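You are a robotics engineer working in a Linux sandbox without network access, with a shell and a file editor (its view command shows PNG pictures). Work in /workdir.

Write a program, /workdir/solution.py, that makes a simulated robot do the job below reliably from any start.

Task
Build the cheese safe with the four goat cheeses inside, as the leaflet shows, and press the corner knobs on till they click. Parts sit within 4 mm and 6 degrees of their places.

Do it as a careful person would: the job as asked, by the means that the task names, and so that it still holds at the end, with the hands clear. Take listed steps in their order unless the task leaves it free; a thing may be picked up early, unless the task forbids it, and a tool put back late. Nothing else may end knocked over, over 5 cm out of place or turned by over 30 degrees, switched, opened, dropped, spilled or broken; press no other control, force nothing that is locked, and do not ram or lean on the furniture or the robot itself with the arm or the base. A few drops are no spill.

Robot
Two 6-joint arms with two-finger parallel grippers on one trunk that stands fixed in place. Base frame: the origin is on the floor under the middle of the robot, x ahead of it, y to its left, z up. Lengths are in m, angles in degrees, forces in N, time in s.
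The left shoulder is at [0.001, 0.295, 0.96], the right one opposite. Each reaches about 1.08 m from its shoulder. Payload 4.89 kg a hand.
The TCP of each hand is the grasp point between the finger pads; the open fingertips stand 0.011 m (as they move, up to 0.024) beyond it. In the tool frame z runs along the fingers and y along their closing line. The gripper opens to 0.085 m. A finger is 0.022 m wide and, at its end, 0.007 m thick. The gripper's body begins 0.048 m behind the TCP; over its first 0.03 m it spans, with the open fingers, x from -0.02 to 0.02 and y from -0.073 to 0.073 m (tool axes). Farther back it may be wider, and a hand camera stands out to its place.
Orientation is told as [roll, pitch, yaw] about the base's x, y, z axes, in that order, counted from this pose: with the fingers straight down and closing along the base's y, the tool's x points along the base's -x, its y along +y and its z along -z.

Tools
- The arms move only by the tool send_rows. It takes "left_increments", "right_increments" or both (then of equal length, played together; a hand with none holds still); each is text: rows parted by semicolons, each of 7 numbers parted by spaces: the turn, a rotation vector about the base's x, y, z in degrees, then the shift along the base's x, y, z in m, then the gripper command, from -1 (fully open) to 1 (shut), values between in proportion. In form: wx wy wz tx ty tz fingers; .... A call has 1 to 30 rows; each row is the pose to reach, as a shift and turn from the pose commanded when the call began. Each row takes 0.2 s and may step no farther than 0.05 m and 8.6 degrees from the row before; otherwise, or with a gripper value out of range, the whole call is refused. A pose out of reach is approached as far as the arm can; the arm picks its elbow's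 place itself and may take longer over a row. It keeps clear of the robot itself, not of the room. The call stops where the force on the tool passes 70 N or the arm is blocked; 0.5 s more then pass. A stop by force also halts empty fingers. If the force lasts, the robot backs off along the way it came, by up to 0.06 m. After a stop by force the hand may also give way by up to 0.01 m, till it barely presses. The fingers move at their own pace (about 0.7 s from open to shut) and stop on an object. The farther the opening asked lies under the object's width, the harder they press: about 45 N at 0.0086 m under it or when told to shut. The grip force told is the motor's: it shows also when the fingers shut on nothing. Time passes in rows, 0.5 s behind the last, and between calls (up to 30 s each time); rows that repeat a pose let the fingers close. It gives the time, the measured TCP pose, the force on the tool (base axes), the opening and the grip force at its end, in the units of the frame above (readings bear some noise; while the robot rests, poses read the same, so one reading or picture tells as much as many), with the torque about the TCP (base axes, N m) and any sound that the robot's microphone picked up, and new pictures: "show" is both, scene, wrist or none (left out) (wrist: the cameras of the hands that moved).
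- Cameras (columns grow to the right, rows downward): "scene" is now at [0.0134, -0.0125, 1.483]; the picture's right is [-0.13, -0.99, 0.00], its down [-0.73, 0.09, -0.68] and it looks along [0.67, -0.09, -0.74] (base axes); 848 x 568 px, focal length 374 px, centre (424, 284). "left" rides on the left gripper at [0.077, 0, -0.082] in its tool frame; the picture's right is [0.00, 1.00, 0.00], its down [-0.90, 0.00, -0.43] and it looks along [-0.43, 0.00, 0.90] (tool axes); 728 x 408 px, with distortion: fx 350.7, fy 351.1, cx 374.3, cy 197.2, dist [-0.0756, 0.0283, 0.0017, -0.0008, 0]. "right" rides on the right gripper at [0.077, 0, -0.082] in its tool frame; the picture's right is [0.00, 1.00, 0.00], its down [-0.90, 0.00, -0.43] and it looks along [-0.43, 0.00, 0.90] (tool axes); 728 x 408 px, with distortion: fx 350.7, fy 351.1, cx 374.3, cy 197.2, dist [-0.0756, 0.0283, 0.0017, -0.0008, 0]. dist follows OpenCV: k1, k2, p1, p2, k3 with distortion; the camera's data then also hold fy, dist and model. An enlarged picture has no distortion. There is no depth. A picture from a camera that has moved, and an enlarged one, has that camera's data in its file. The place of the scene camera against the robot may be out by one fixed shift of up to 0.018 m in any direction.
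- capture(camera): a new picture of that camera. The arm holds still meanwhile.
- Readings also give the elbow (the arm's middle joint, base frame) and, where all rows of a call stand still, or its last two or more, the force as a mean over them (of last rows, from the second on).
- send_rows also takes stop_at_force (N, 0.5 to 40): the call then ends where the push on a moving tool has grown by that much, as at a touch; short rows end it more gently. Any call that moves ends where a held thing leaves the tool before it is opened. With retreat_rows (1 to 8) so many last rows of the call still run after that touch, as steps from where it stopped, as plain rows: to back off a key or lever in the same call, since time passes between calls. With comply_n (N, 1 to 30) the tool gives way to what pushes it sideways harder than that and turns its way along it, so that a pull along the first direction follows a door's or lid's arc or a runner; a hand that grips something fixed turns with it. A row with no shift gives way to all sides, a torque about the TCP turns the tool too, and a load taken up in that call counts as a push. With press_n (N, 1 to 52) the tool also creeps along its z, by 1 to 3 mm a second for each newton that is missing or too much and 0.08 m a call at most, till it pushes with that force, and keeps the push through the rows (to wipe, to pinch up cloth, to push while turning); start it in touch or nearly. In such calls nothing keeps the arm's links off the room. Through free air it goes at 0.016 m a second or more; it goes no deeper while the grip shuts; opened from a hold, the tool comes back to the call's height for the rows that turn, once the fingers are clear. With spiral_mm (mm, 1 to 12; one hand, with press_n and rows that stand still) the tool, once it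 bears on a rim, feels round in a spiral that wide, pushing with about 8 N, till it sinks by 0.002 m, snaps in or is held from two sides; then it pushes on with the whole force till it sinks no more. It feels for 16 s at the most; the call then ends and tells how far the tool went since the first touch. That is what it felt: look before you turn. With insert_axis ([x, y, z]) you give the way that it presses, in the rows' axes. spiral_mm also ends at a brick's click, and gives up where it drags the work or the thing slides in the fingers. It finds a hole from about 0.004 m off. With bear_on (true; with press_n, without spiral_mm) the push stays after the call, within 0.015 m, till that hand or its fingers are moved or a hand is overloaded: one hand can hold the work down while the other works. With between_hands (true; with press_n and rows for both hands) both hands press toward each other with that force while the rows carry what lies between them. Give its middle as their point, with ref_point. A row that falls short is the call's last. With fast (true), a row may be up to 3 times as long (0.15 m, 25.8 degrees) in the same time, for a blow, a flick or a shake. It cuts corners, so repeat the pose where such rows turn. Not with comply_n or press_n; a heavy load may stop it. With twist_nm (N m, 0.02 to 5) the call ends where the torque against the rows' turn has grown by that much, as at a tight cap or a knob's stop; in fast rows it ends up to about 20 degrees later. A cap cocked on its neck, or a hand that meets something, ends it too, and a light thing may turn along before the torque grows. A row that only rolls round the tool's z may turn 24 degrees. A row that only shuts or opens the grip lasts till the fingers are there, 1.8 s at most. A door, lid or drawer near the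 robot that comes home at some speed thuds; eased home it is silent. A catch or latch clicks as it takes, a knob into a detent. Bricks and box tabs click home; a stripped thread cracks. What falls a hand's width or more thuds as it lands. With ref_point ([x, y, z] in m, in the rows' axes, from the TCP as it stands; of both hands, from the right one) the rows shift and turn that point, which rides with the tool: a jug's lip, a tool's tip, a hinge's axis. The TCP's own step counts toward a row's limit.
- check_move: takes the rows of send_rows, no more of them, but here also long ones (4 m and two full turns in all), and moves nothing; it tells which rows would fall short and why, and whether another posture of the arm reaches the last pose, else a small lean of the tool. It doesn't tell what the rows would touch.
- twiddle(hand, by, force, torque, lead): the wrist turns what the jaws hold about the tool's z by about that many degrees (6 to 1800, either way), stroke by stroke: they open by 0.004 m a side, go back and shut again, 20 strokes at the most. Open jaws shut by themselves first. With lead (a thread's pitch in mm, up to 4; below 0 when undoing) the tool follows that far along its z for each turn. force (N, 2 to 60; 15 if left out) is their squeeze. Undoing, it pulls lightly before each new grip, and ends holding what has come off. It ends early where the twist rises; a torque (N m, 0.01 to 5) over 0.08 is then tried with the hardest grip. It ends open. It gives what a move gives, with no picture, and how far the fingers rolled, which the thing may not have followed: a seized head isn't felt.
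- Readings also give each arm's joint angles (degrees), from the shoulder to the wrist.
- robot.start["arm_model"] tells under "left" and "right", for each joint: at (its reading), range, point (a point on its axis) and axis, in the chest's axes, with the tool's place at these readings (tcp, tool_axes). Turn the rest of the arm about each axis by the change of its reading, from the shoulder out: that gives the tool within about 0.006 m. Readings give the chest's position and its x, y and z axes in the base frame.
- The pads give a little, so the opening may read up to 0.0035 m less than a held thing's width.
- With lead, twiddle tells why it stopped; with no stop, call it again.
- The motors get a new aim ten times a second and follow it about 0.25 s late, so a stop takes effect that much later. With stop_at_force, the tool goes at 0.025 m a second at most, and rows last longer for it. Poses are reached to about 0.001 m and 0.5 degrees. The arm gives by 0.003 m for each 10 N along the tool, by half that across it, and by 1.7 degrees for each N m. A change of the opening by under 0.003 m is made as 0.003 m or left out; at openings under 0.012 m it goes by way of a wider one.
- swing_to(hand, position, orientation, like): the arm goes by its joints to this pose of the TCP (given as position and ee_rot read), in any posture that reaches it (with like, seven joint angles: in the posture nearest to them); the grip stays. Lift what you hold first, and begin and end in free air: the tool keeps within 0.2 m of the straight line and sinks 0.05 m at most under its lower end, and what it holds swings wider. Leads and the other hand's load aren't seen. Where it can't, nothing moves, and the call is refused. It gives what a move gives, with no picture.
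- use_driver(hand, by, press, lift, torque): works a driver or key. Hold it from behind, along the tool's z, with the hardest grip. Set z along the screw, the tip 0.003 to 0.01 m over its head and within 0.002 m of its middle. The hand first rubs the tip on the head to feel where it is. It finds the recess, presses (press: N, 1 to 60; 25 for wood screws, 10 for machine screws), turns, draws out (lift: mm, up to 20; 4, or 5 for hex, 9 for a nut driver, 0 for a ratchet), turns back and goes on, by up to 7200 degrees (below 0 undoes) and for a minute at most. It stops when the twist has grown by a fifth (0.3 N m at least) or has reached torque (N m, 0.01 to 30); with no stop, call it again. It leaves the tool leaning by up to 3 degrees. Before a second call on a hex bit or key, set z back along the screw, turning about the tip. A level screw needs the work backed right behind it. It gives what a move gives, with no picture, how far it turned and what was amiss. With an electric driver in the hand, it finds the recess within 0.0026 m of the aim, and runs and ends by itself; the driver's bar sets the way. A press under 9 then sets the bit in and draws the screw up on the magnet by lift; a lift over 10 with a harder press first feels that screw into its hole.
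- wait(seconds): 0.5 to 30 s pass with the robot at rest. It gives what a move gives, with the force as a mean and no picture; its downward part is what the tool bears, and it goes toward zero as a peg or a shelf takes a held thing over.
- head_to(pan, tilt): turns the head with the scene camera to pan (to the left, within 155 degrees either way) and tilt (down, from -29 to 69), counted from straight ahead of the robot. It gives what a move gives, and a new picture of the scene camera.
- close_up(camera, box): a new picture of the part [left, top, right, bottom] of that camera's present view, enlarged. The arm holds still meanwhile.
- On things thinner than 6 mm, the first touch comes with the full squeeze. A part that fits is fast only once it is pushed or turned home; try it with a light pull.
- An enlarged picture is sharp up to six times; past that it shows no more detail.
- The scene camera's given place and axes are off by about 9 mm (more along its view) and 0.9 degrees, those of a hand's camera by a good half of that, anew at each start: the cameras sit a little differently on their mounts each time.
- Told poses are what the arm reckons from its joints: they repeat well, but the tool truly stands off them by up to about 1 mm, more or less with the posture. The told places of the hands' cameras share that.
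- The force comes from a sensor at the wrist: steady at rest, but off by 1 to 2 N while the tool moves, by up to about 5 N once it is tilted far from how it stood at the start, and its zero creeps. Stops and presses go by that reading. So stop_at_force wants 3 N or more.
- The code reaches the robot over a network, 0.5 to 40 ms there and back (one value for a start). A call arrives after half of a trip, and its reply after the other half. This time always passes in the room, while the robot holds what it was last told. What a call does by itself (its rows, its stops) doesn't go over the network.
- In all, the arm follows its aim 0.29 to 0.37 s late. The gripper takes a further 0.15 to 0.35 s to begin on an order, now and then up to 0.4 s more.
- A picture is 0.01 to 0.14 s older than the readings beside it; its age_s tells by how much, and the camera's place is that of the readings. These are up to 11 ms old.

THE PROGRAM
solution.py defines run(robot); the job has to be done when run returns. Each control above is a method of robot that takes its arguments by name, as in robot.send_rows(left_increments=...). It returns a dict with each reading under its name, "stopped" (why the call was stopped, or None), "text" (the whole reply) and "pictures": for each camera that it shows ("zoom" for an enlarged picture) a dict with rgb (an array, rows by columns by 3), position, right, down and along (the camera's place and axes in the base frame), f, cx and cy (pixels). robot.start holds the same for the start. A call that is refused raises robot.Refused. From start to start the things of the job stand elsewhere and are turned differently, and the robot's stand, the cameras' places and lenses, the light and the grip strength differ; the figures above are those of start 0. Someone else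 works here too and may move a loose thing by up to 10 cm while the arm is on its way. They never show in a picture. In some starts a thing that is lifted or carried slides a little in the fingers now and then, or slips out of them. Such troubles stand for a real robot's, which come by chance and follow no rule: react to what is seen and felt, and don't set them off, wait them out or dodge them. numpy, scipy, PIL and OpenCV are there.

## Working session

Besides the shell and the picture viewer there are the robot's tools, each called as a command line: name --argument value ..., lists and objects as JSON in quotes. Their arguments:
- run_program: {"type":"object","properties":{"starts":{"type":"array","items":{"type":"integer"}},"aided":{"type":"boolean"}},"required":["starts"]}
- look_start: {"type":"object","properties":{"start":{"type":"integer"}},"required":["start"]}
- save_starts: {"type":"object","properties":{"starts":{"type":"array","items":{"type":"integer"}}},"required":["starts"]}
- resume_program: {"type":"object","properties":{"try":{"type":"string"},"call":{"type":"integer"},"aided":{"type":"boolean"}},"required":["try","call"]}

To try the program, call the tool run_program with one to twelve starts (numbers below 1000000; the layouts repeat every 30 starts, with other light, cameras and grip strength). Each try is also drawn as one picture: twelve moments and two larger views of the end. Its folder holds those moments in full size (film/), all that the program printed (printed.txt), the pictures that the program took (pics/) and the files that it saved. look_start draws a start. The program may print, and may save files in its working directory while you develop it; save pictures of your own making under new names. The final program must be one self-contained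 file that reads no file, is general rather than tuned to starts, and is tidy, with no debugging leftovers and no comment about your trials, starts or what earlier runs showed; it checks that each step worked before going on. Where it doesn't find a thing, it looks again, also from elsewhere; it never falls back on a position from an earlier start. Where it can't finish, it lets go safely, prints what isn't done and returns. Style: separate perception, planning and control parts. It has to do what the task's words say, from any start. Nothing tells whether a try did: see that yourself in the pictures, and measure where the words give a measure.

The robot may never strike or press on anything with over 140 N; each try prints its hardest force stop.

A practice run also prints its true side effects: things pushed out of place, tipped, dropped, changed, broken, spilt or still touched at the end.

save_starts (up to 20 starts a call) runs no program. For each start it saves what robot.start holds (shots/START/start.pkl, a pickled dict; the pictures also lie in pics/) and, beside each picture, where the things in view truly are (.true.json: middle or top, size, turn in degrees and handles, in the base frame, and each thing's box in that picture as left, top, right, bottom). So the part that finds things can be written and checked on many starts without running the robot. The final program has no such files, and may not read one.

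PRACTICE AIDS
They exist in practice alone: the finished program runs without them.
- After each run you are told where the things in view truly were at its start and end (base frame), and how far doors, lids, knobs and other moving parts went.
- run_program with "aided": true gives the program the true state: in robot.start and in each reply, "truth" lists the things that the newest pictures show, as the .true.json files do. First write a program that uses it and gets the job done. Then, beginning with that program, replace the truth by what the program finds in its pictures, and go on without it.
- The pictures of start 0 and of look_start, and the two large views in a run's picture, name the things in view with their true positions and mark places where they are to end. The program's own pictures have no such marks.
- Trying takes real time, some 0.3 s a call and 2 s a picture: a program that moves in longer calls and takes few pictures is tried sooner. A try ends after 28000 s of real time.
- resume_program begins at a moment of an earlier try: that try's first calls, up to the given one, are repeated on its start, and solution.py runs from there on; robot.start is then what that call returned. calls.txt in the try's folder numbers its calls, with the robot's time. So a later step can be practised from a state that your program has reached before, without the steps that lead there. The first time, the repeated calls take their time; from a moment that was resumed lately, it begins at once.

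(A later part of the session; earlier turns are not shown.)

```bash
cd /workdir; cat src/35_find.py src/38_world.py
```

```text
@dataclass
class Area:
    """A level rectangle to search in: its frame, its ranges along that frame's x and y, and a grid."""

    pose: np.ndarray
    xs: tuple
    ys: tuple
    pitch: float = 0.003

    def grid(self, height=0.0, rim=0):
        """The grid's points in the base frame, with rim more of them on each side."""
        xs, ys = (low + self.pitch * np.arange(-rim, round((high - low) / self.pitch) + 1 + rim)
                  for low, high in (self.xs, self.ys))
        x, y = np.meshgrid(xs, ys)
        return apply(self.pose, np.dstack([x, y, np.full_like(x, height)]))


def rim_points(solid, count=20):
    """Points round the solid as seen from above, and the outward direction at each."""
    flat = np.unique(solid.corners[:, :2].round(6), axis=0)
    ring = flat[ConvexHull(flat).vertices]
    sides = np.roll(ring, -1, axis=0) - ring
    ends = np.cumsum(np.linalg.norm(sides, axis=1))
    marks = (np.arange(count) + 0.5) * ends[-1] / count
    index = np.searchsorted(ends, marks)
    along = unit(sides[index])
    return ring[index] + sides[index] - (ends[index] - marks)[:, None] * along, along[:, ::-1] * (1, -1)


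def contrasts(kind, views, area, yaws):
    """For each turn and each place of the area's grid, how far it stands out the way this kind of part does."""
    rim = int((1.5 * kind.half_width + 0.03) / area.pitch)
    rows, columns = area.grid().shape[:2]
    scores = np.zeros((len(yaws), rows, columns), np.float32)
    for solid, height, tone in kind.contrasts:
        points, outward = rim_points(solid)
        pairs = np.stack([points - 0.8 * area.pitch * outward, points + 2 * area.pitch * outward], axis=1)
        total, weight = np.zeros_like(scores), np.full_like(scores, 0.25 * len(points))
        grid = area.grid(height, rim)
        for view in views:
            seen = view.sample(view.uncovered, grid)
            layer = view.sample(view.tones, grid) @ np.float32(np.divide(tone, np.dot(tone, tone)))
            for index, yaw in enumerate(yaws):
                for pair in np.round(pairs @ turn(yaw * Z)[:2, :2].T / area.pitch).astype(int) + rim:
                    inside, outside = (np.s_[y:y + rows, x:x + columns] for x, y in pair)
                    valid = seen[inside] * seen[outside]
                    total[index] += valid * np.clip(layer[inside] - layer[outside], -0.5, 1)
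                    weight[index] += valid
        scores += total / weight / len(kind.contrasts)
    return scores


def spot(kind, views, area, count):
    """The places in the area that look most like this kind of part, as (contrast, rough pose)."""
    period = min(kind.lookalike or kind.symmetry, 180)
    yaws = np.arange(0, period, 6 if kind.half_width > 0.03 else 30) if period else (0,)
    scores, cells = contrasts(kind, views, area, yaws), area.grid()
    best, best_yaw = scores.max(axis=0), np.take(yaws, scores.argmax(axis=0))
    peaks = np.argwhere((best == ndimage.maximum_filter(best, 7)) & (best > 0.2))
    return [(best[peak], frame(area.pose[:3, :3], cells[peak]) @ turn(best_yaw[peak] * Z))
            for peak in sorted(map(tuple, peaks), key=lambda peak: -best[peak])[:count]]


def measure(kind, guess, views, others, doubt):
    """The fit of a part that stands level, about that far from the guess."""
    swing = min(8, np.degrees(doubt / kind.half_width)) if kind.symmetry else 0
    reaches = [reach for reach in (0.012, 0.006, 0.003, 0.0015, 0.001) if reach <= 2 * doubt]
    return fit_shape(kind.shape, guess, views, (doubt, doubt, 0.0005, 0, 0, swing), others, reaches=reaches)


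def label_evidence(pose, views, others):
    """Above 0 if the views show the front panel's label where this pose has it, below 0 if they show none."""
    label, rail = (apply(pose, [(side * x, -0.004, z) for side in (-1, 1) for x in xs for z in (0.1095, 0.1125)])
                   for xs in (np.linspace(0.002, 0.028, 7), np.linspace(0.037, 0.053, 5)))
    total = 0.0
    for view in views:
        frontal = unit(label.mean(axis=0) - view.pose[:3, 3]) @ pose[:3, 1]
        tones = [view.tones_at(points, others) for points in (label, rail)]
        if frontal > 0.25 and min(map(len, tones)) > 6:
            paler = np.median(tones[0][:, 2]) - np.median(tones[1][:, 2])
            total += frontal * (np.clip(paler / -REDDER[2], 0, 1) - 0.5)
    return total


def measure_surely(kind, guess, views, others):
    """Measures a part, and tries the shifts and turns after which it looks much the same."""
    fit = measure(kind, guess, views, others, 0.002)
    fit = best_of([fit, *(measure(kind, fit.pose @ shift(echo), views, others, 0.002) for echo in kind.echoes)])
    turns = np.arange(kind.lookalike, kind.symmetry, kind.lookalike) if kind.lookalike else ()
    fits = [fit, *(measure(kind, fit.pose @ turn(angle * Z), views, others, 0.001) for angle in turns)]
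    note("facings", kind.name, [round(fit.evidence) for fit in fits], kind is FRONT and [round(label_evidence(fit.pose, views, others), 2) for fit in fits])
    return max(fits, key=lambda fit: label_evidence(fit.pose, views, others)) if kind is FRONT else best_of(fits)


def taken(point, bodies):
    return any(shape.gap(apply(inverse(pose), point)) < 0.009 for shape, pose in bodies)


def overlaps(kind, pose, bodies):
    points = apply(pose, kind.body.skin)
    return any(shape.gap(apply(inverse(other), points)).min() < -0.0025 for shape, other in bodies
               if distance(pose @ shift(kind.body.centre), other @ shift(shape.centre)) < kind.body.radius + shape.radius)


def find(kind, count, views, area, others, witnesses):
    """The fits of up to count parts of a kind in the area, each borne out by that many views."""
    others, found = list(others), []
    turns = np.arange(-2, 3) * (3 if kind.half_width > 0.03 else 15) if kind.symmetry else (0,)
    guesses = (guess for _, guess in spot(kind, views, area, 300) if not taken(apply(guess, kind.body.centre), others))
    guesses, tried = itertools.islice(guesses, 8 + 4 * count), []

    def likely(fit):
        return (fit.length > 3000 * kind.shape.radius and fit.quality > 0.4 and not overlaps(kind, fit.pose, others)
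                and contrasts(kind, views, Area(fit.pose, (0, 0), (0, 0)), (0,)).item() > 0.1)

    while len(found) < count:
        tried = [measure(kind, fit.pose, views, others, 0.002) for fit in tried if likely(fit)]
        for guess in guesses:
            snapped = snap(kind.shape, [guess @ turn(angle * Z) for angle in turns], views, others)
            tried.append(measure(kind, snapped, views, others, 0.002))
            if tried[-1].quality > 0.7 and likely(tried[-1]):
                break
        best = max(filter(likely, tried), key=lambda fit: fit.quality, default=None)
        tried = [fit for fit in tried if fit is not best]
        best = best and measure_surely(kind, best.pose, views, others)
        if best is None or not best.convincing:
            break
        note("found", kind.name, len(tried), best.quality, best.length, best.witnesses(2000 * kind.shape.radius))
        if best.witnesses(2000 * kind.shape.radius) >= witnesses:
            found.append(best)
            others.append((kind.body, best.pose))
    return found


def find_floor(view):
    """The pose of the safe's floor in a picture of the whole table, or None."""
    fits = []
    for height in np.arange(0.55, 0.96, 0.05):
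        area = Area(shift(height * Z), (0.3, 1.2), (-0.8, 0.8), 0.007)
        for contrast, guess in spot(FLOOR, [view], area, 2):
            fit = fit_shape(FLOOR.shape, guess, [view], (0.03, 0.03, 0.03, 0, 0, 5), reaches=(0.012, 0.006, 0.003))
            if contrast > 0.45 and fit.quality > 0.7:
                fits.append((contrast + fit.quality, fit.pose))
    return max(fits, key=lambda pair: pair[0])[1] if fits else None


def find_board(views, middle):
    """The grey board, whose edges run along the axes of a pose on it.

    Its x runs along its length, and its front, at -y, is the long side toward the robot.
    """
    boards = []
    for angle in (0, 90, 180, 270):
        pose = middle @ turn(angle * Z)
        if pose[:2, 1] @ pose[:2, 3] < 0:
            continue
        grid = Area(pose, (-0.3, 0.3), (-0.32, 0.32), 0.004).grid()
        seen = [view.sample(view.uncovered, grid) for view in views]
        steps = [(layer[4:] - layer[:-4]) * mask[4:] * mask[:-4]
                 for layer, mask in zip((view.sample(view.tones[..., 1], grid) for view in views), seen)]
        rise = np.median(sum(steps) / (sum(mask[4:] * mask[:-4] for mask in seen) + 0.01), axis=1)
        across = apply(inverse(pose), grid[2:-2, 0])[:, 1]
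        rise = ndimage.uniform_filter1d(rise, 3)
        front, back = np.argmax(-rise * (across < -0.06)), np.argmax(rise * (across > 0.06))
        boards.append((min(-rise[front], rise[back]), Area(pose, (-0.55, 0.55), (across[front], across[back]))))
    note("board", [round(float(b[0]), 2) for b in boards])
    return max(boards, key=lambda pair: pair[0])[1]


@dataclass(eq=False)
class Part:
    kind: Kind
    pose: np.ndarray


@functools.lru_cache(maxsize=None)
def skeleton(posts, roofed):
    """The floor with the posts in the given slots, and perhaps the roof: what the safe is measured by."""
    pieces = [POST.shape.moved(POST.slots[slot]) for slot in posts]
    return sum(pieces + [ROOF.shape.moved(ROOF.slots[0])] * roofed, FLOOR.shape)


class World:
    """What is known of the table: the board, the safe so far, and the parts that are still loose."""

    BOARD_THICKNESS = 0.004
    STRAY = 0.12  # how far around its last place a thing is looked for

    def __init__(self, board):
        self.set_board(board)
        self.built = []   # (kind, slot) of each part in the safe
        self.loose = []
        self.stands = []  # a Part for each stand, of the kind that it is for

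    def set_board(self, board):
        """Takes the table as flat at the board's height, and all behind the board as the leaflet's."""
        back = board.ys[1]
        table = block(1.5, 1.5, -0.1, 0)
        leaflet = Solid([(x, back + y, z) for x in (-0.6, 0.6)
                         for y, z in ((0, 0), (0.05, 0.28), (0.3, 0.28), (0.3, 0))])
        self.board, self.floor = board, board.pose.copy()
        self.surroundings = (Shape([table, leaflet]), board.pose)

    def free_slots(self, kind):
        return [slot for slot in range(len(kind.slots)) if (kind, slot) not in self.built]

    def loose_parts(self, kind):
        return [part for part in self.loose if part.kind is kind]

    def missing(self, kind):
        return len(self.free_slots(kind)) - len(self.loose_parts(kind))

    def lose(self, part):
        self.loose = [other for other in self.loose if other is not part]

    def unknown(self):
        """The room over the board in which a missing part may stand, as a list of bodies."""
        heights = [kind.height for kind in LEAFLET_STEPS if self.missing(kind)]
        return [(Shape([box(self.board.xs, self.board.ys, (0, max(heights)))]), self.board.pose)] if heights else []

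    def levels(self, kind):
        """The heights over the board of the tops that a stray part may stand on."""
        tops = (FLOOR_TOP, RACK_TOP, ROOF_TOP - WALL_TOP) if self.free_slots(ROOF) else (ROOF_TOP,)
        return (0.0, -self.BOARD_THICKNESS, *(() if kind.stand else tops))

    def skeleton(self):
        return skeleton(tuple(sorted(slot for kind, slot in self.built if kind is POST)), (ROOF, 0) in self.built)

    def contents(self):
        """The bodies in the safe that don't belong to its skeleton."""
        return [(kind.body, self.floor @ kind.slots[slot]) for kind, slot in self.built
                if kind not in (POST, ROOF)]

    def around(self, without=None):
        """The bodies around the safe, save for one part and the stand that it is in."""
        stands = [stand for stand in self.stands if without is None or distance(stand.pose, without.pose) > 0.02]
        return ([(part.kind.body, part.pose) for part in self.loose if part is not without]
                + [(stand.kind.stand, stand.pose) for stand in stands])

    def bodies(self, without=None):
        """All bodies on the board, save for a loose part or a (kind, slot) in the safe."""
        built = [(kind.body, self.floor @ kind.slots[slot]) for kind, slot in self.built if (kind, slot) != without]
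        return [(FLOOR.body, self.floor), *built, *self.around(without if isinstance(without, Part) else None)]

    def align(self, views):
        sights = [(self.skeleton(), self.floor, [*self.contents(), *self.around()]),
                  *((part.kind.shape, part.pose, self.bodies(part)) for part in self.loose)]
        for view in views:
            align(view, sights)

    def find(self, kind, count, views, area, witnesses, without=None):
        own = [stand.pose for stand in self.stands if stand.kind is kind]
        others = [body for body in self.bodies(without) if not any(body[1] is pose for pose in own)]
        return find(kind, count, views, area, others, witnesses)

    def search(self, kind, views, levels=(0.0,), witnesses=2):
        """Adds the loose parts of a kind that are still missing, standing at one of these heights."""
        front, back = self.board.ys
        for level in levels:
            area = Area(self.board.pose @ shift(level * Z), self.board.xs, (front - 0.04, back + 0.06))
            for fit in self.find(kind, self.missing(kind), views, area, witnesses) if self.missing(kind) else ():
                self.loose.append(Part(kind, fit.pose))
                if kind.stand and all(distance(fit.pose, stand.pose) > 0.02 for stand in self.stands):
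                    self.stands.append(Part(kind, fit.pose))

    def find_near(self, part, views):
        area = Area(part.pose, (-self.STRAY, self.STRAY), (-self.STRAY, self.STRAY))
        return self.find(part.kind, 1, views, area, 1, part)

    def measure_loose(self, part, views):
        """Fits a loose part anew, also round about in case it was moved. If it is gone, it counts as missing."""
        fit = measure_surely(part.kind, part.pose, views, self.bodies(part))
        if fit.quality < 0.8:
            fit = max([fit, *self.find_near(part, views)], key=lambda fit: fit.quality)
        if fit.convincing and (part.kind is not FRONT or abs(yaw_of(inverse(part.pose) @ fit.pose)) < 60):
            part.pose = fit.pose
        else:
            self.lose(part)
        return fit

    def notice_moves(self, views, without):
        """Follows those other loose parts that the views show elsewhere now; tells whether there were any."""
        moved = False
        for part in self.loose:
            if part is without or part.kind.stand:
                continue
            fit = measure(part.kind, part.pose, views, self.bodies(part), 0.002)
            if fit.length > 4000 * part.kind.shape.radius and fit.quality < 0.45:
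                found = self.find_near(part, views)
                note("gone", part.kind.name, fit.quality, fit.length, [fit.quality for fit in found])
                if found and found[0].quality > 0.75:
                    part.pose, moved = found[0].pose, True
        return moved

    def read_label(self, views):
        """Turns the loose front panel the way that its label shows; tells whether the views show that."""
        for part in self.loose_parts(FRONT):
            poses = part.pose, part.pose @ turn(180 * Z)
            evidence = [label_evidence(pose, views, self.bodies(part)) for pose in poses]
            note("label", evidence)
            part.pose = poses[np.argmax(evidence)]
            return max(evidence) > 0.05
        return False

    def take_stock(self, kind, floor, views):
        """Checks the slots of a kind against the views. A part that is off its place counts as loose."""
        spread = (0.003, 0.003, 0.0015, 0.5, 0.5, 2 * bool(kind.symmetry))
        for slot, seat in enumerate(kind.slots):
            filled = (kind, slot) in self.built
            if not filled and not self.missing(kind):
                continue
            fit = fit_shape(kind.shape, floor @ seat, views, spread, self.bodies((kind, slot)),
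                            reaches=(0.006, 0.003, 0.0015, 0.001))
            note("placed", kind.name, fit, floor @ seat, slot)
            if fit.length < 3000 * kind.shape.radius or 0.4 < fit.quality < 0.7:
                continue
            rotation, vector = difference(floor @ seat, fit.pose)
            sits = fit.convincing and np.linalg.norm(vector) < 0.003 and np.linalg.norm(rotation) < 4
            self.built = [entry for entry in self.built if entry != (kind, slot)]
            if sits and (filled or kind is not KNOB):
                self.built.append((kind, slot))
            elif fit.convincing:
                self.loose.append(Part(kind, levelled(fit.pose)))

    def measure_safe(self, views, taken_up=None, held=()):
        """Fits the safe, also round about in case it was moved.

        The pose's slight tilt is the wrist's, and holds for these views alone.
        """

        def fitted(guess, doubt, reaches):
            moved = guess @ inverse(self.floor)
            others = [*((shape, moved @ pose) for shape, pose in self.contents()),
                      *self.around(taken_up), *held]
            return fit_shape(self.skeleton(), guess, views, (doubt, doubt, 0.0007, 0.25, 0.25, 250 * doubt), others,
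                             reaches=reaches)

        fit = fitted(self.floor, 0.002, (0.004, 0.002, 0.001))
        if fit.quality < 0.7:
            kind, level = (FLOOR, 0) if self.free_slots(ROOF) else (ROOF, WALL_TOP)
            area = Area(self.floor @ shift(level * Z), (-self.STRAY, self.STRAY), (-self.STRAY, self.STRAY))
            for _, pose in spot(kind, views, area, 5):
                quarter = 90 * (yaw_of(inverse(self.floor) @ pose) > 45)
                found = fitted(pose @ shift(-level * Z) @ turn(-quarter * Z), 0.006, (0.012, 0.006, 0.003, 0.001))
                if found.length > 300 and found.quality > max(fit.quality + 0.1, 0.7):
                    fit = found
        if fit.convincing:
            self.floor = levelled(fit.pose)
            self.floor[2, 3] = self.board.pose[2, 3]
        return fit


def measure_held(kind, grip, tool, views, others):
    """Fits the part in the hand, which may have slid along the pads or turned between them."""
    guess = tool @ inverse(grip)
    upward = guess[:3, 2]
    closing = unit(np.cross(upward, np.cross(tool[:3, 1], upward)))
    pads = frame(np.column_stack([np.cross(closing, upward), closing, upward]), apply(guess, kind.hold.height * Z))
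    twist = 0.5 if kind.symmetry else 0

    def fitted(along, down, swing):
        slid = pads @ shift((along, 0, -down)) @ turn(swing * Y) @ inverse(pads)
        return fit_shape(kind.shape, slid @ guess, views, (0.0012, 0.0005, 0.0008, 0.25, 0.6, twist), others,
                         axes=slid @ pads, reaches=(0.003, 0.0015, 0.001, 0.0006))

    firm = fitted(0, 0, 0)
    if firm.quality > 0.87:
        return firm
    starts = [*itertools.product((0,), (0, 0.004, 0.008, 0.012), (-6, -3, 0, 3, 6)),
              *itertools.product((-0.013, -0.008, -0.004, 0.004, 0.008, 0.013), (0, 0.005), (0,))]
    slipped = max((fitted(*start) for start in starts), key=lambda fit: fit.quality)
    return slipped if slipped.quality > firm.quality + 0.06 else firm
```

```bash
cd /workdir; cat src/40_plan.py src/50_arm.py
```

```text
# ======================================================================================
# Planning
# ======================================================================================

ROW_SHIFT, ROW_TURN = 0.045, 8.2
HOVER = 0.012


def raised(pose, height):
    return shift(height * Z) @ pose


def at_height(pose, other):
    return raised(pose, other[2, 3] - pose[2, 3])


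def backed_off(tool, length):
    return tool @ shift(-length * Z)


def stand_off(kind):
    """How far behind its grasp the hand stops to look at a part."""
    return kind.height - kind.hold.height + kind.hold.depth + 0.035


def entry_height(kind):
    """How far above its place a part is brought through the open air."""
    return HOVER + (PIN_TOP - FLOOR_TOP if kind in (PANEL, FRONT) else kind.travel)


def leaning(spin, lean):
    """The tool turned about the upright, with its fingers leaning away from the camera's side."""
    return turn(spin * Z) @ turn(-lean * Y) @ DOWN


@functools.lru_cache(maxsize=None)
def grips(kind):
    """The tool's poses in the part's frame, by spin and lean, and the leans."""
    hold = kind.hold
    leans = np.arange(hold.leans[0], hold.leans[1] + 1, 5)
    drops = hold.depth * np.cos(np.radians(leans)) + FINGER_HALF_WIDTH * np.abs(np.sin(np.radians(leans)))
    heights = np.maximum(hold.height, hold.lowest + drops)
    return np.array([[backed_off(raised(leaning(spin, lean), height), fingertip(hold.width) - hold.depth)
                      for lean, height in zip(leans, heights)]
                     for spin in np.arange(0, 360, hold.step)]), leans


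class Kinematics:
    """The arm's joints for poses of the tool, in the posture that it starts in."""

    LINK_RADIUS = 0.05

    def __init__(self, start, side):
        model = start["arm_model"][side]
        points = np.array(model["point"]) + start["chest position"]
        sideways = np.array(model["axis"][1])
        tcp = np.array(model["tcp"]) + start["chest position"]
        forward = np.array(model["axis"][6])
        self.shoulder = np.array([*points[0, :2], points[1, 2]])
        self.offset = (points[5] - self.shoulder) @ sideways
        self.span = sum(np.linalg.norm(np.cross(points[b] - points[a], sideways)) for a, b in ((1, 3), (3, 4)))
        self.tool = (tcp - points[5]) @ forward
        self.wrist = np.linalg.norm(tcp - self.tool * forward - points[5])
        self.roll_limit = model["range"][6][1] - 5

    def solve(self, tools):
        """For each pose: the reach to spare, the tool's spin with its turns counted, and points in the arm."""
        axes = tools[..., :3, :3]
        centre = tools[..., :3, 3] - self.tool * axes[..., 2]
        x, y, _ = np.moveaxis(centre - self.shoulder, -1, 0)
        heading = np.arctan2(y, x) - np.arcsin(np.clip(self.offset / np.hypot(x, y), -1, 1))
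        sideways = np.stack([-np.sin(heading), np.cos(heading), 0 * heading], axis=-1)
        ahead = unit(np.cross(axes[..., 2], sideways))
        bend = centre - self.wrist * ahead
        forearm = bend - self.offset * sideways
        roll = np.degrees(np.arctan2((axes[..., 1] * ahead).sum(-1), -(axes[..., 0] * ahead).sum(-1)))
        spare = self.span - np.linalg.norm(forearm - self.shoulder, axis=-1)
        joints = [centre + 0.07 * axes[..., 2], centre, bend, forearm, (2 * forearm + self.shoulder) / 3]
        links = [a + share * (b - a) for a, b in zip(joints, joints[1:]) for share in (0, 0.33, 0.67)]
        return (np.where(np.abs(roll) < self.roll_limit, spare, -1), np.degrees(heading) - roll,
                np.stack(links, axis=-2))

    def coordinates(self, tool):
        """Position, lean (a level rotation vector) and spin; straight lines in these suit the wrist."""
        upward = -tool[:3, 2]
        lean = unit(np.cross(Z, upward)) * angle_between(Z, upward)
        spin = yaw_of(turn(-lean) @ tool @ DOWN)
        spin += 360 * np.round((self.solve(tool)[1] - spin) / 360)
        return np.array([*tool[:3, 3], *lean[:2], spin])

    @staticmethod
    def poses(coordinates):
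        rotations = (Rotation.from_rotvec(coordinates[:, 3:] * (1, 1, 0), degrees=True)
                     * Rotation.from_rotvec(coordinates[:, 3:] * Z, degrees=True)).as_matrix()
        return np.array([frame(rotation, place) for rotation, place in zip(rotations, coordinates[:, :3])]) @ DOWN


class Obstacles:
    """Bodies to keep clear of, with their faces in the base frame."""

    def __init__(self, bodies):
        self.solids = []
        for shape, pose in bodies:
            for solid in shape.solids:
                normals = solid.planes[:, :3] @ pose[:3, :3].T
                corners = apply(pose, solid.corners)
                self.solids.append((normals, solid.planes[:, 3] - normals @ pose[:3, 3],
                                    corners.min(axis=0), corners.max(axis=0)))

    def gaps(self, points, far):
        """How far each point is from the nearest body, up to far."""
        flat = points.reshape(-1, 3)
        gaps = np.full(len(flat), far)
        columns = flat.T.copy()
        for normals, offsets, low, high in self.solids:
            near = np.flatnonzero(columns[2] < high[2] + far)
            for axis in (0, 1):
                values = columns[axis, near]
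                near = near[(values > low[axis] - far) & (values < high[axis] + far)]
            gaps[near] = np.minimum(gaps[near], (flat[near] @ normals.T + offsets).max(axis=1))
        return gaps.reshape(points.shape[:-1])


@dataclass
class Job:
    """One part to be put into one slot."""

    part: Part
    slot: int
    grip: np.ndarray  # the tool in the part's frame
    seat: np.ndarray  # the part in the floor's frame

    @property
    def kind(self):
        return self.part.kind

    def hover(self, floor):
        """The tool's pose from which the camera sees both the part and its place."""
        above = raised(floor @ self.seat @ self.grip, entry_height(self.kind))
        return shift(-self.kind.aside * unit(above[:3, 0] * (X + Y))) @ above


class Planner:
    """Chooses grasps, viewpoints and routes that the arm reaches without touching anything."""

    SPARE_REACH = 0.006
    IMPOSSIBLE = 1e4

    def __init__(self, kinematics, world):
        self.kinematics = kinematics
        self.world = world

    def obstacles(self, without=None, extra=()):
        return Obstacles([self.world.surroundings, *self.world.bodies(without), *extra])

    def lift(self, part):
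        """How far a part has to be raised to get clear of the safe, its stand or the board."""
        kind, place = part.kind, apply(inverse(self.world.floor), part.pose[:3, 3])
        if np.abs(place[:2]).max() < FLOOR.half_width:
            return max(0, kind.slots[0][2, 3] + entry_height(kind) - place[2] - 0.003)
        return max(0, HOVER + (kind.stand.corners[:, 2].max() if kind.stand else 0) - place[2])

    def clearance(self, tools, skin, obstacles, far=0.025):
        """The least gap of the skin (points in the tool's frame) and the arm; -1 where out of reach."""
        spare, _, links = self.kinematics.solve(tools)
        reached = spare > self.SPARE_REACH
        points = skin @ tools[reached, :3, :3].swapaxes(-1, -2) + tools[reached, None, :3, 3]
        radius = self.kinematics.LINK_RADIUS
        gaps = np.full(spare.shape, -1.0)
        gaps[reached] = np.minimum(obstacles.gaps(points, far).min(axis=-1),
                                   obstacles.gaps(links[reached], far + radius).min(axis=-1) - radius)
        return gaps

    def grip_costs(self, kind, pose, rise, obstacles):
        """How bad each grip is for a part that stands at the pose and is lifted or lowered by rise."""
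        tools = pose @ grips(kind)[0]
        stages = [tools, *(backed_off(tools, length) for length in (0.008, 0.025, stand_off(kind))),
                  raised(tools, rise)]
        spare = np.min([self.kinematics.solve(stage)[0] for stage in stages], axis=0)
        costs = np.where(spare > self.SPARE_REACH, 1500 * np.maximum(0.03 - spare, 0), self.IMPOSSIBLE)
        for index, stage in enumerate(stages[:-1]):
            possible = costs < self.IMPOSSIBLE
            gaps = self.clearance(stage[possible], hand(kind.hold.opening).skin, obstacles, 0.008)
            costs[possible] += np.where(gaps > 0.002, 2000 * (0.008 - gaps) * (index > 0), self.IMPOSSIBLE)
        return costs, self.kinematics.solve(tools)[1]

    def jobs(self, kind, here):
        """Ways to put a loose part of this kind into a free slot, the best first.

        Parts are shared out so that the last slot can still be filled when the others are.
        """
        world, (tools, leans) = self.world, grips(kind)
        parts, slots = world.loose_parts(kind), world.free_slots(kind)
        picks = [self.grip_costs(kind, part.pose, self.lift(part), self.obstacles()) for part in parts]
        places = [self.grip_costs(kind, world.floor @ kind.slots[slot], entry_height(kind), self.obstacles(
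            extra=[(kind.body, world.floor @ kind.slots[other]) for other in slots])) for slot in slots]
        turns = np.arange(0, 360, kind.symmetry or kind.hold.step)
        spin_now = self.kinematics.solve(here)[1]
        totals = np.empty((len(parts), len(slots), len(turns), *tools.shape[:2]))
        for i, j, k in np.ndindex(totals.shape[:3]):
            pick_cost, pick_spin = picks[i]
            place_cost, place_spin = (np.roll(values, -round(turns[k] / kind.hold.step), axis=0)
                                      for values in places[j])
            totals[i, j, k] = (pick_cost + place_cost + np.abs(leans) + 0.3 * np.abs(place_spin - pick_spin)
                               + 0.05 * np.abs(pick_spin - spin_now))
        shared = np.full(totals.shape[:2], 500.0)
        shared[linear_sum_assignment(np.minimum(totals.min(axis=(2, 3, 4)), self.IMPOSSIBLE))] = 0
        totals += shared[:, :, None, None, None]
        for flat in np.argsort(totals, axis=None)[:60]:
            i, j, k, spin, lean = np.unravel_index(flat, totals.shape)
            if totals.flat[flat] < self.IMPOSSIBLE:
                note("job", kind.name, slots[j], turns[k], spin * kind.hold.step, leans[lean], totals.flat[flat])
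                yield Job(parts[i], slots[j], tools[spin, lean], kind.slots[slots[j]] @ turn(turns[k] * Z))

    def choose(self, kind, here):
        """The best job whose part can also be carried to its slot, or None."""
        for job in self.jobs(kind, here):
            lifted = raised(job.part.pose @ job.grip, self.lift(job.part))
            if self.carry_route(job, lifted, job.hover(self.world.floor)):
                return job
        return None

    def carry_route(self, job, start, goal):
        skin = np.vstack([hand(job.kind.hold.width).skin, apply(inverse(job.grip), job.kind.body.skin)])
        obstacles = self.obstacles(job.part, [(job.kind.stand, stand.pose) for stand in self.world.stands
                                              if stand.kind is job.kind])
        return self.route(start, goal, skin, obstacles)

    def viewpoint(self, target, heading, lean, obstacles):
        """A pose high over the target with the camera on it, at about that heading and lean; or None."""
        swings, tilts, heights = np.array(list(itertools.product(
            np.arange(-180, 180, 15), np.arange(-20, 41, 10), (0.3, 0.27, 0.24)))).T
        tools = np.array([leaning(heading + swing, tilt) for swing, tilt in zip(swings, tilts)])
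        cameras, sights = tools[:, :3, :3] @ CAMERA_PLACE, tools[:, :3, :3] @ turn(-17 * Y)[:3, 2]
        tools[:, :3, 3] = target - cameras + sights * ((heights + cameras[:, 2]) / sights[:, 2])[:, None]
        gaps = self.clearance(tools, hand(FULL_OPENING).skin, obstacles)
        usable = (gaps > 0.02) & (self.kinematics.solve(tools)[0] > 0.015)
        costs = 0.3 * np.abs(swings) + np.abs(tilts - lean) - 300 * heights + self.IMPOSSIBLE * ~usable
        return tools[np.argmin(costs)] if usable.any() else None

    def detours(self, start, goal):
        """Lines of corners from start to goal: straight, over the top, and round about."""
        yield np.array([start, goal])
        upward = np.eye(6)[2]
        for top in max(start[2], goal[2]) + np.arange(0, 0.25, 0.02):
            above = [end + (top - end[2]) * upward for end in (start, goal)]
            yield np.array([start, *above, goal])
            yield np.array([start, above[0], goal + min(0.03, top - goal[2]) * upward, goal])
            yield np.array([start, start + min(0.03, top - start[2]) * upward, above[1], goal])
        generator = np.random.default_rng(0)
        for _ in range(400):
            rises = generator.uniform(0, 0.16, 2) * generator.integers(0, 2, 2)
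            vias = start + np.sort(generator.uniform(-0.3, 1.3, 2)).clip(0, 1)[:, None] * (goal - start)
            vias[:, :2] += generator.normal(0, 0.06, 2) + generator.normal(0, 0.03, (2, 2))
            vias[:, 2] += generator.uniform(0, 0.18)
            yield np.array([start, start + rises[0] * upward, *vias, goal + rises[1] * upward, goal])

    def route(self, start, goal, skin, obstacles):
        """The rows of a quick way from start to goal with room to spare, or None."""
        ends = self.kinematics.coordinates(start), self.kinematics.coordinates(goal)
        end_gaps = self.clearance(np.array([start, goal]), skin, obstacles)
        best, best_cost = None, np.inf
        for rows in sorted((to_rows(line) for line in self.detours(*ends)), key=len):
            if len(rows) > best_cost:
                break
            steps = np.arange(0, len(rows) - 0.99, 0.25)
            samples = np.column_stack([np.interp(steps, np.arange(len(rows)), column) for column in rows.T])
            tools = self.kinematics.poses(samples)
            if self.kinematics.solve(tools[1:])[0].min() < self.SPARE_REACH:
                continue
            gaps = self.clearance(tools, skin, obstacles)
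            unavoidable = np.minimum(*(gap + 0.25 * np.linalg.norm(samples[:, :3] - end[:3], axis=1)
                                       for gap, end in zip(end_gaps, ends)))
            room = np.min(gaps[gaps < unavoidable - 0.001], initial=0.025)
            cost = len(rows) + 800 * (0.025 - room)
            if room > 0.005 and cost < best_cost:
                best, best_cost = rows, cost
                note("route", len(rows), round(room, 3))
        return None if best is None else list(self.kinematics.poses(best[1:]))


def to_rows(line):
    """Cuts a line of corners into rows; the arm waits a row at each sharp corner so as not to cut it."""
    rows, previous = [line[0]], np.zeros(3)
    for start, end in zip(line, line[1:]):
        step = end - start
        size = max(np.linalg.norm(step[:3]) / ROW_SHIFT, np.linalg.norm(step[3:]) / ROW_TURN)
        if size < 0.01:
            continue
        if previous.any() and angle_between(previous, step[:3]) > 35:
            rows.append(start)
        rows += list(np.linspace(start, end, int(np.ceil(size)) + 1)[1:])
        previous = step[:3]
    return np.array(rows + [line[-1]] * (len(rows) == 1))




# ======================================================================================
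# Control
# ======================================================================================

class Mishap(Exception):
    """A step went wrong; the text says how."""


def steps(start, goal, length=0.049):
    """The poses of a straight move, no farther apart than a row may be."""
    rotation, vector = difference(start, goal)
    count = int(np.ceil(max(np.linalg.norm(vector) / length, np.linalg.norm(rotation) / 8.5, 0.5)))
    return [displaced(start, rotation * share, vector * share) for share in np.arange(1, count + 1) / count]


def nearest_on(line, pose):
    """The pose on a line of poses that is nearest to this one."""
    options = []
    for start, end in zip(line, line[1:]):
        rotation, vector = difference(start, end)
        share = np.clip((pose - start)[:3, 3] @ vector / max(vector @ vector, 1e-12), 0, 1)
        options.append(displaced(start, share * rotation, share * vector))
    return min(options, key=lambda option: distance(option, pose))


class Arm:
    """One arm with its gripper and its camera."""

    CALL_ROWS = 30

    def __init__(self, robot, side):
        self.robot = robot
        self.side = side
        self.readings = robot.start
        self.aim = self.pose  # the commanded pose, which rows count from
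        self.opening = FULL_OPENING
        self.mount = np.eye(4)
        self.strength = 45.0  # the full grip's force
        self.clicks = 0

    def reading(self, name):
        return self.readings[f"{self.side}_{name}"]

    @property
    def pose(self):
        rotation = Rotation.from_euler("xyz", self.reading("ee_rot"), degrees=True)
        return frame(rotation.as_matrix(), self.reading("position")) @ DOWN

    @property
    def width(self):
        return self.reading("gripper_width")

    def holds(self, kind, force=1.0):
        return abs(self.width - kind.hold.width) < 0.003 and self.reading("gripper_force") > force

    def play(self, *poses, **options):
        """Moves through the poses, and tells whether that went without a stop."""
        rows = [row for a, b in zip([self.aim, *poses], poses) for row in steps(a, b)]
        fingers_command = 1 - 2 * self.opening / FULL_OPENING
        start = self.aim
        for first in range(0, len(rows), self.CALL_ROWS):
            batch = rows[first:first + self.CALL_ROWS]
            text = ";".join(" ".join(f"{value:.5f}" for value in np.r_[(*difference(start, row), fingers_command)])
                            for row in batch)
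            self.readings = self.robot.send_rows(**{f"{self.side}_increments": text}, **options)
            self.clicks += bool(re.search(r"heard:.*(snap|click)", self.readings["text"]))
            if self.readings["stopped"]:
                self._reckon_aim(nearest_on([start, *batch], self.pose))
                return False
            start = batch[-1]
        self._reckon_aim(start)
        return True

    def _reckon_aim(self, expected):
        """The joints stick a little, so small misses are taken over only in part."""
        rotation, vector = difference(expected, self.pose)
        share = 0.25 if np.linalg.norm(vector) < 0.003 and np.linalg.norm(rotation) < 1.5 else 1
        self.aim = displaced(expected, share * rotation, share * vector)

    def move(self, *poses):
        """Moves through the poses, in what should be free air."""
        for way in (poses, poses[-1:]):
            if not self.play(*way):
                raise Mishap(f"the arm was {self.readings['stopped']}")
            if distance(self.pose, poses[-1]) < 0.003:
                return
        raise Mishap("the arm fell short of its aim")

    def push_down(self, goal, force):
        """Goes over the goal and down to it and beyond, until something bears that force."""
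        self.play(at_height(goal, self.aim), raised(goal, -0.004 - 0.0005 * force),
                  stop_at_force=force)
        return self.pose[2, 3] - goal[2, 3]

    def set_opening(self, opening):
        self.opening = opening
        self.play(self.aim)

    def grip(self, kind):
        """Closes the fingers on a part, gently if it is soft, and tells whether they hold it."""
        hold = kind.hold
        if hold.squeeze is None:
            self.set_opening(0.0)
            self.strength = max(self.reading("gripper_force"), 15.0)
        else:
            self.set_opening(hold.width - max(0.0022, 0.0006 + 0.0095 * hold.squeeze / self.strength))
            for _ in range(4):
                before = self.width
                if self.play(self.aim) and abs(self.width - before) < 0.0005:
                    break
        return self.holds(kind, force=2.5)

    def look(self):
        picture = self.robot.capture(camera=self.side)["pictures"][self.side]
        return View({**picture, "position": apply(self.pose, CAMERA_PLACE)}, self.mount,
                    [(fingers(round(self.width, 3)), self.pose)])
```

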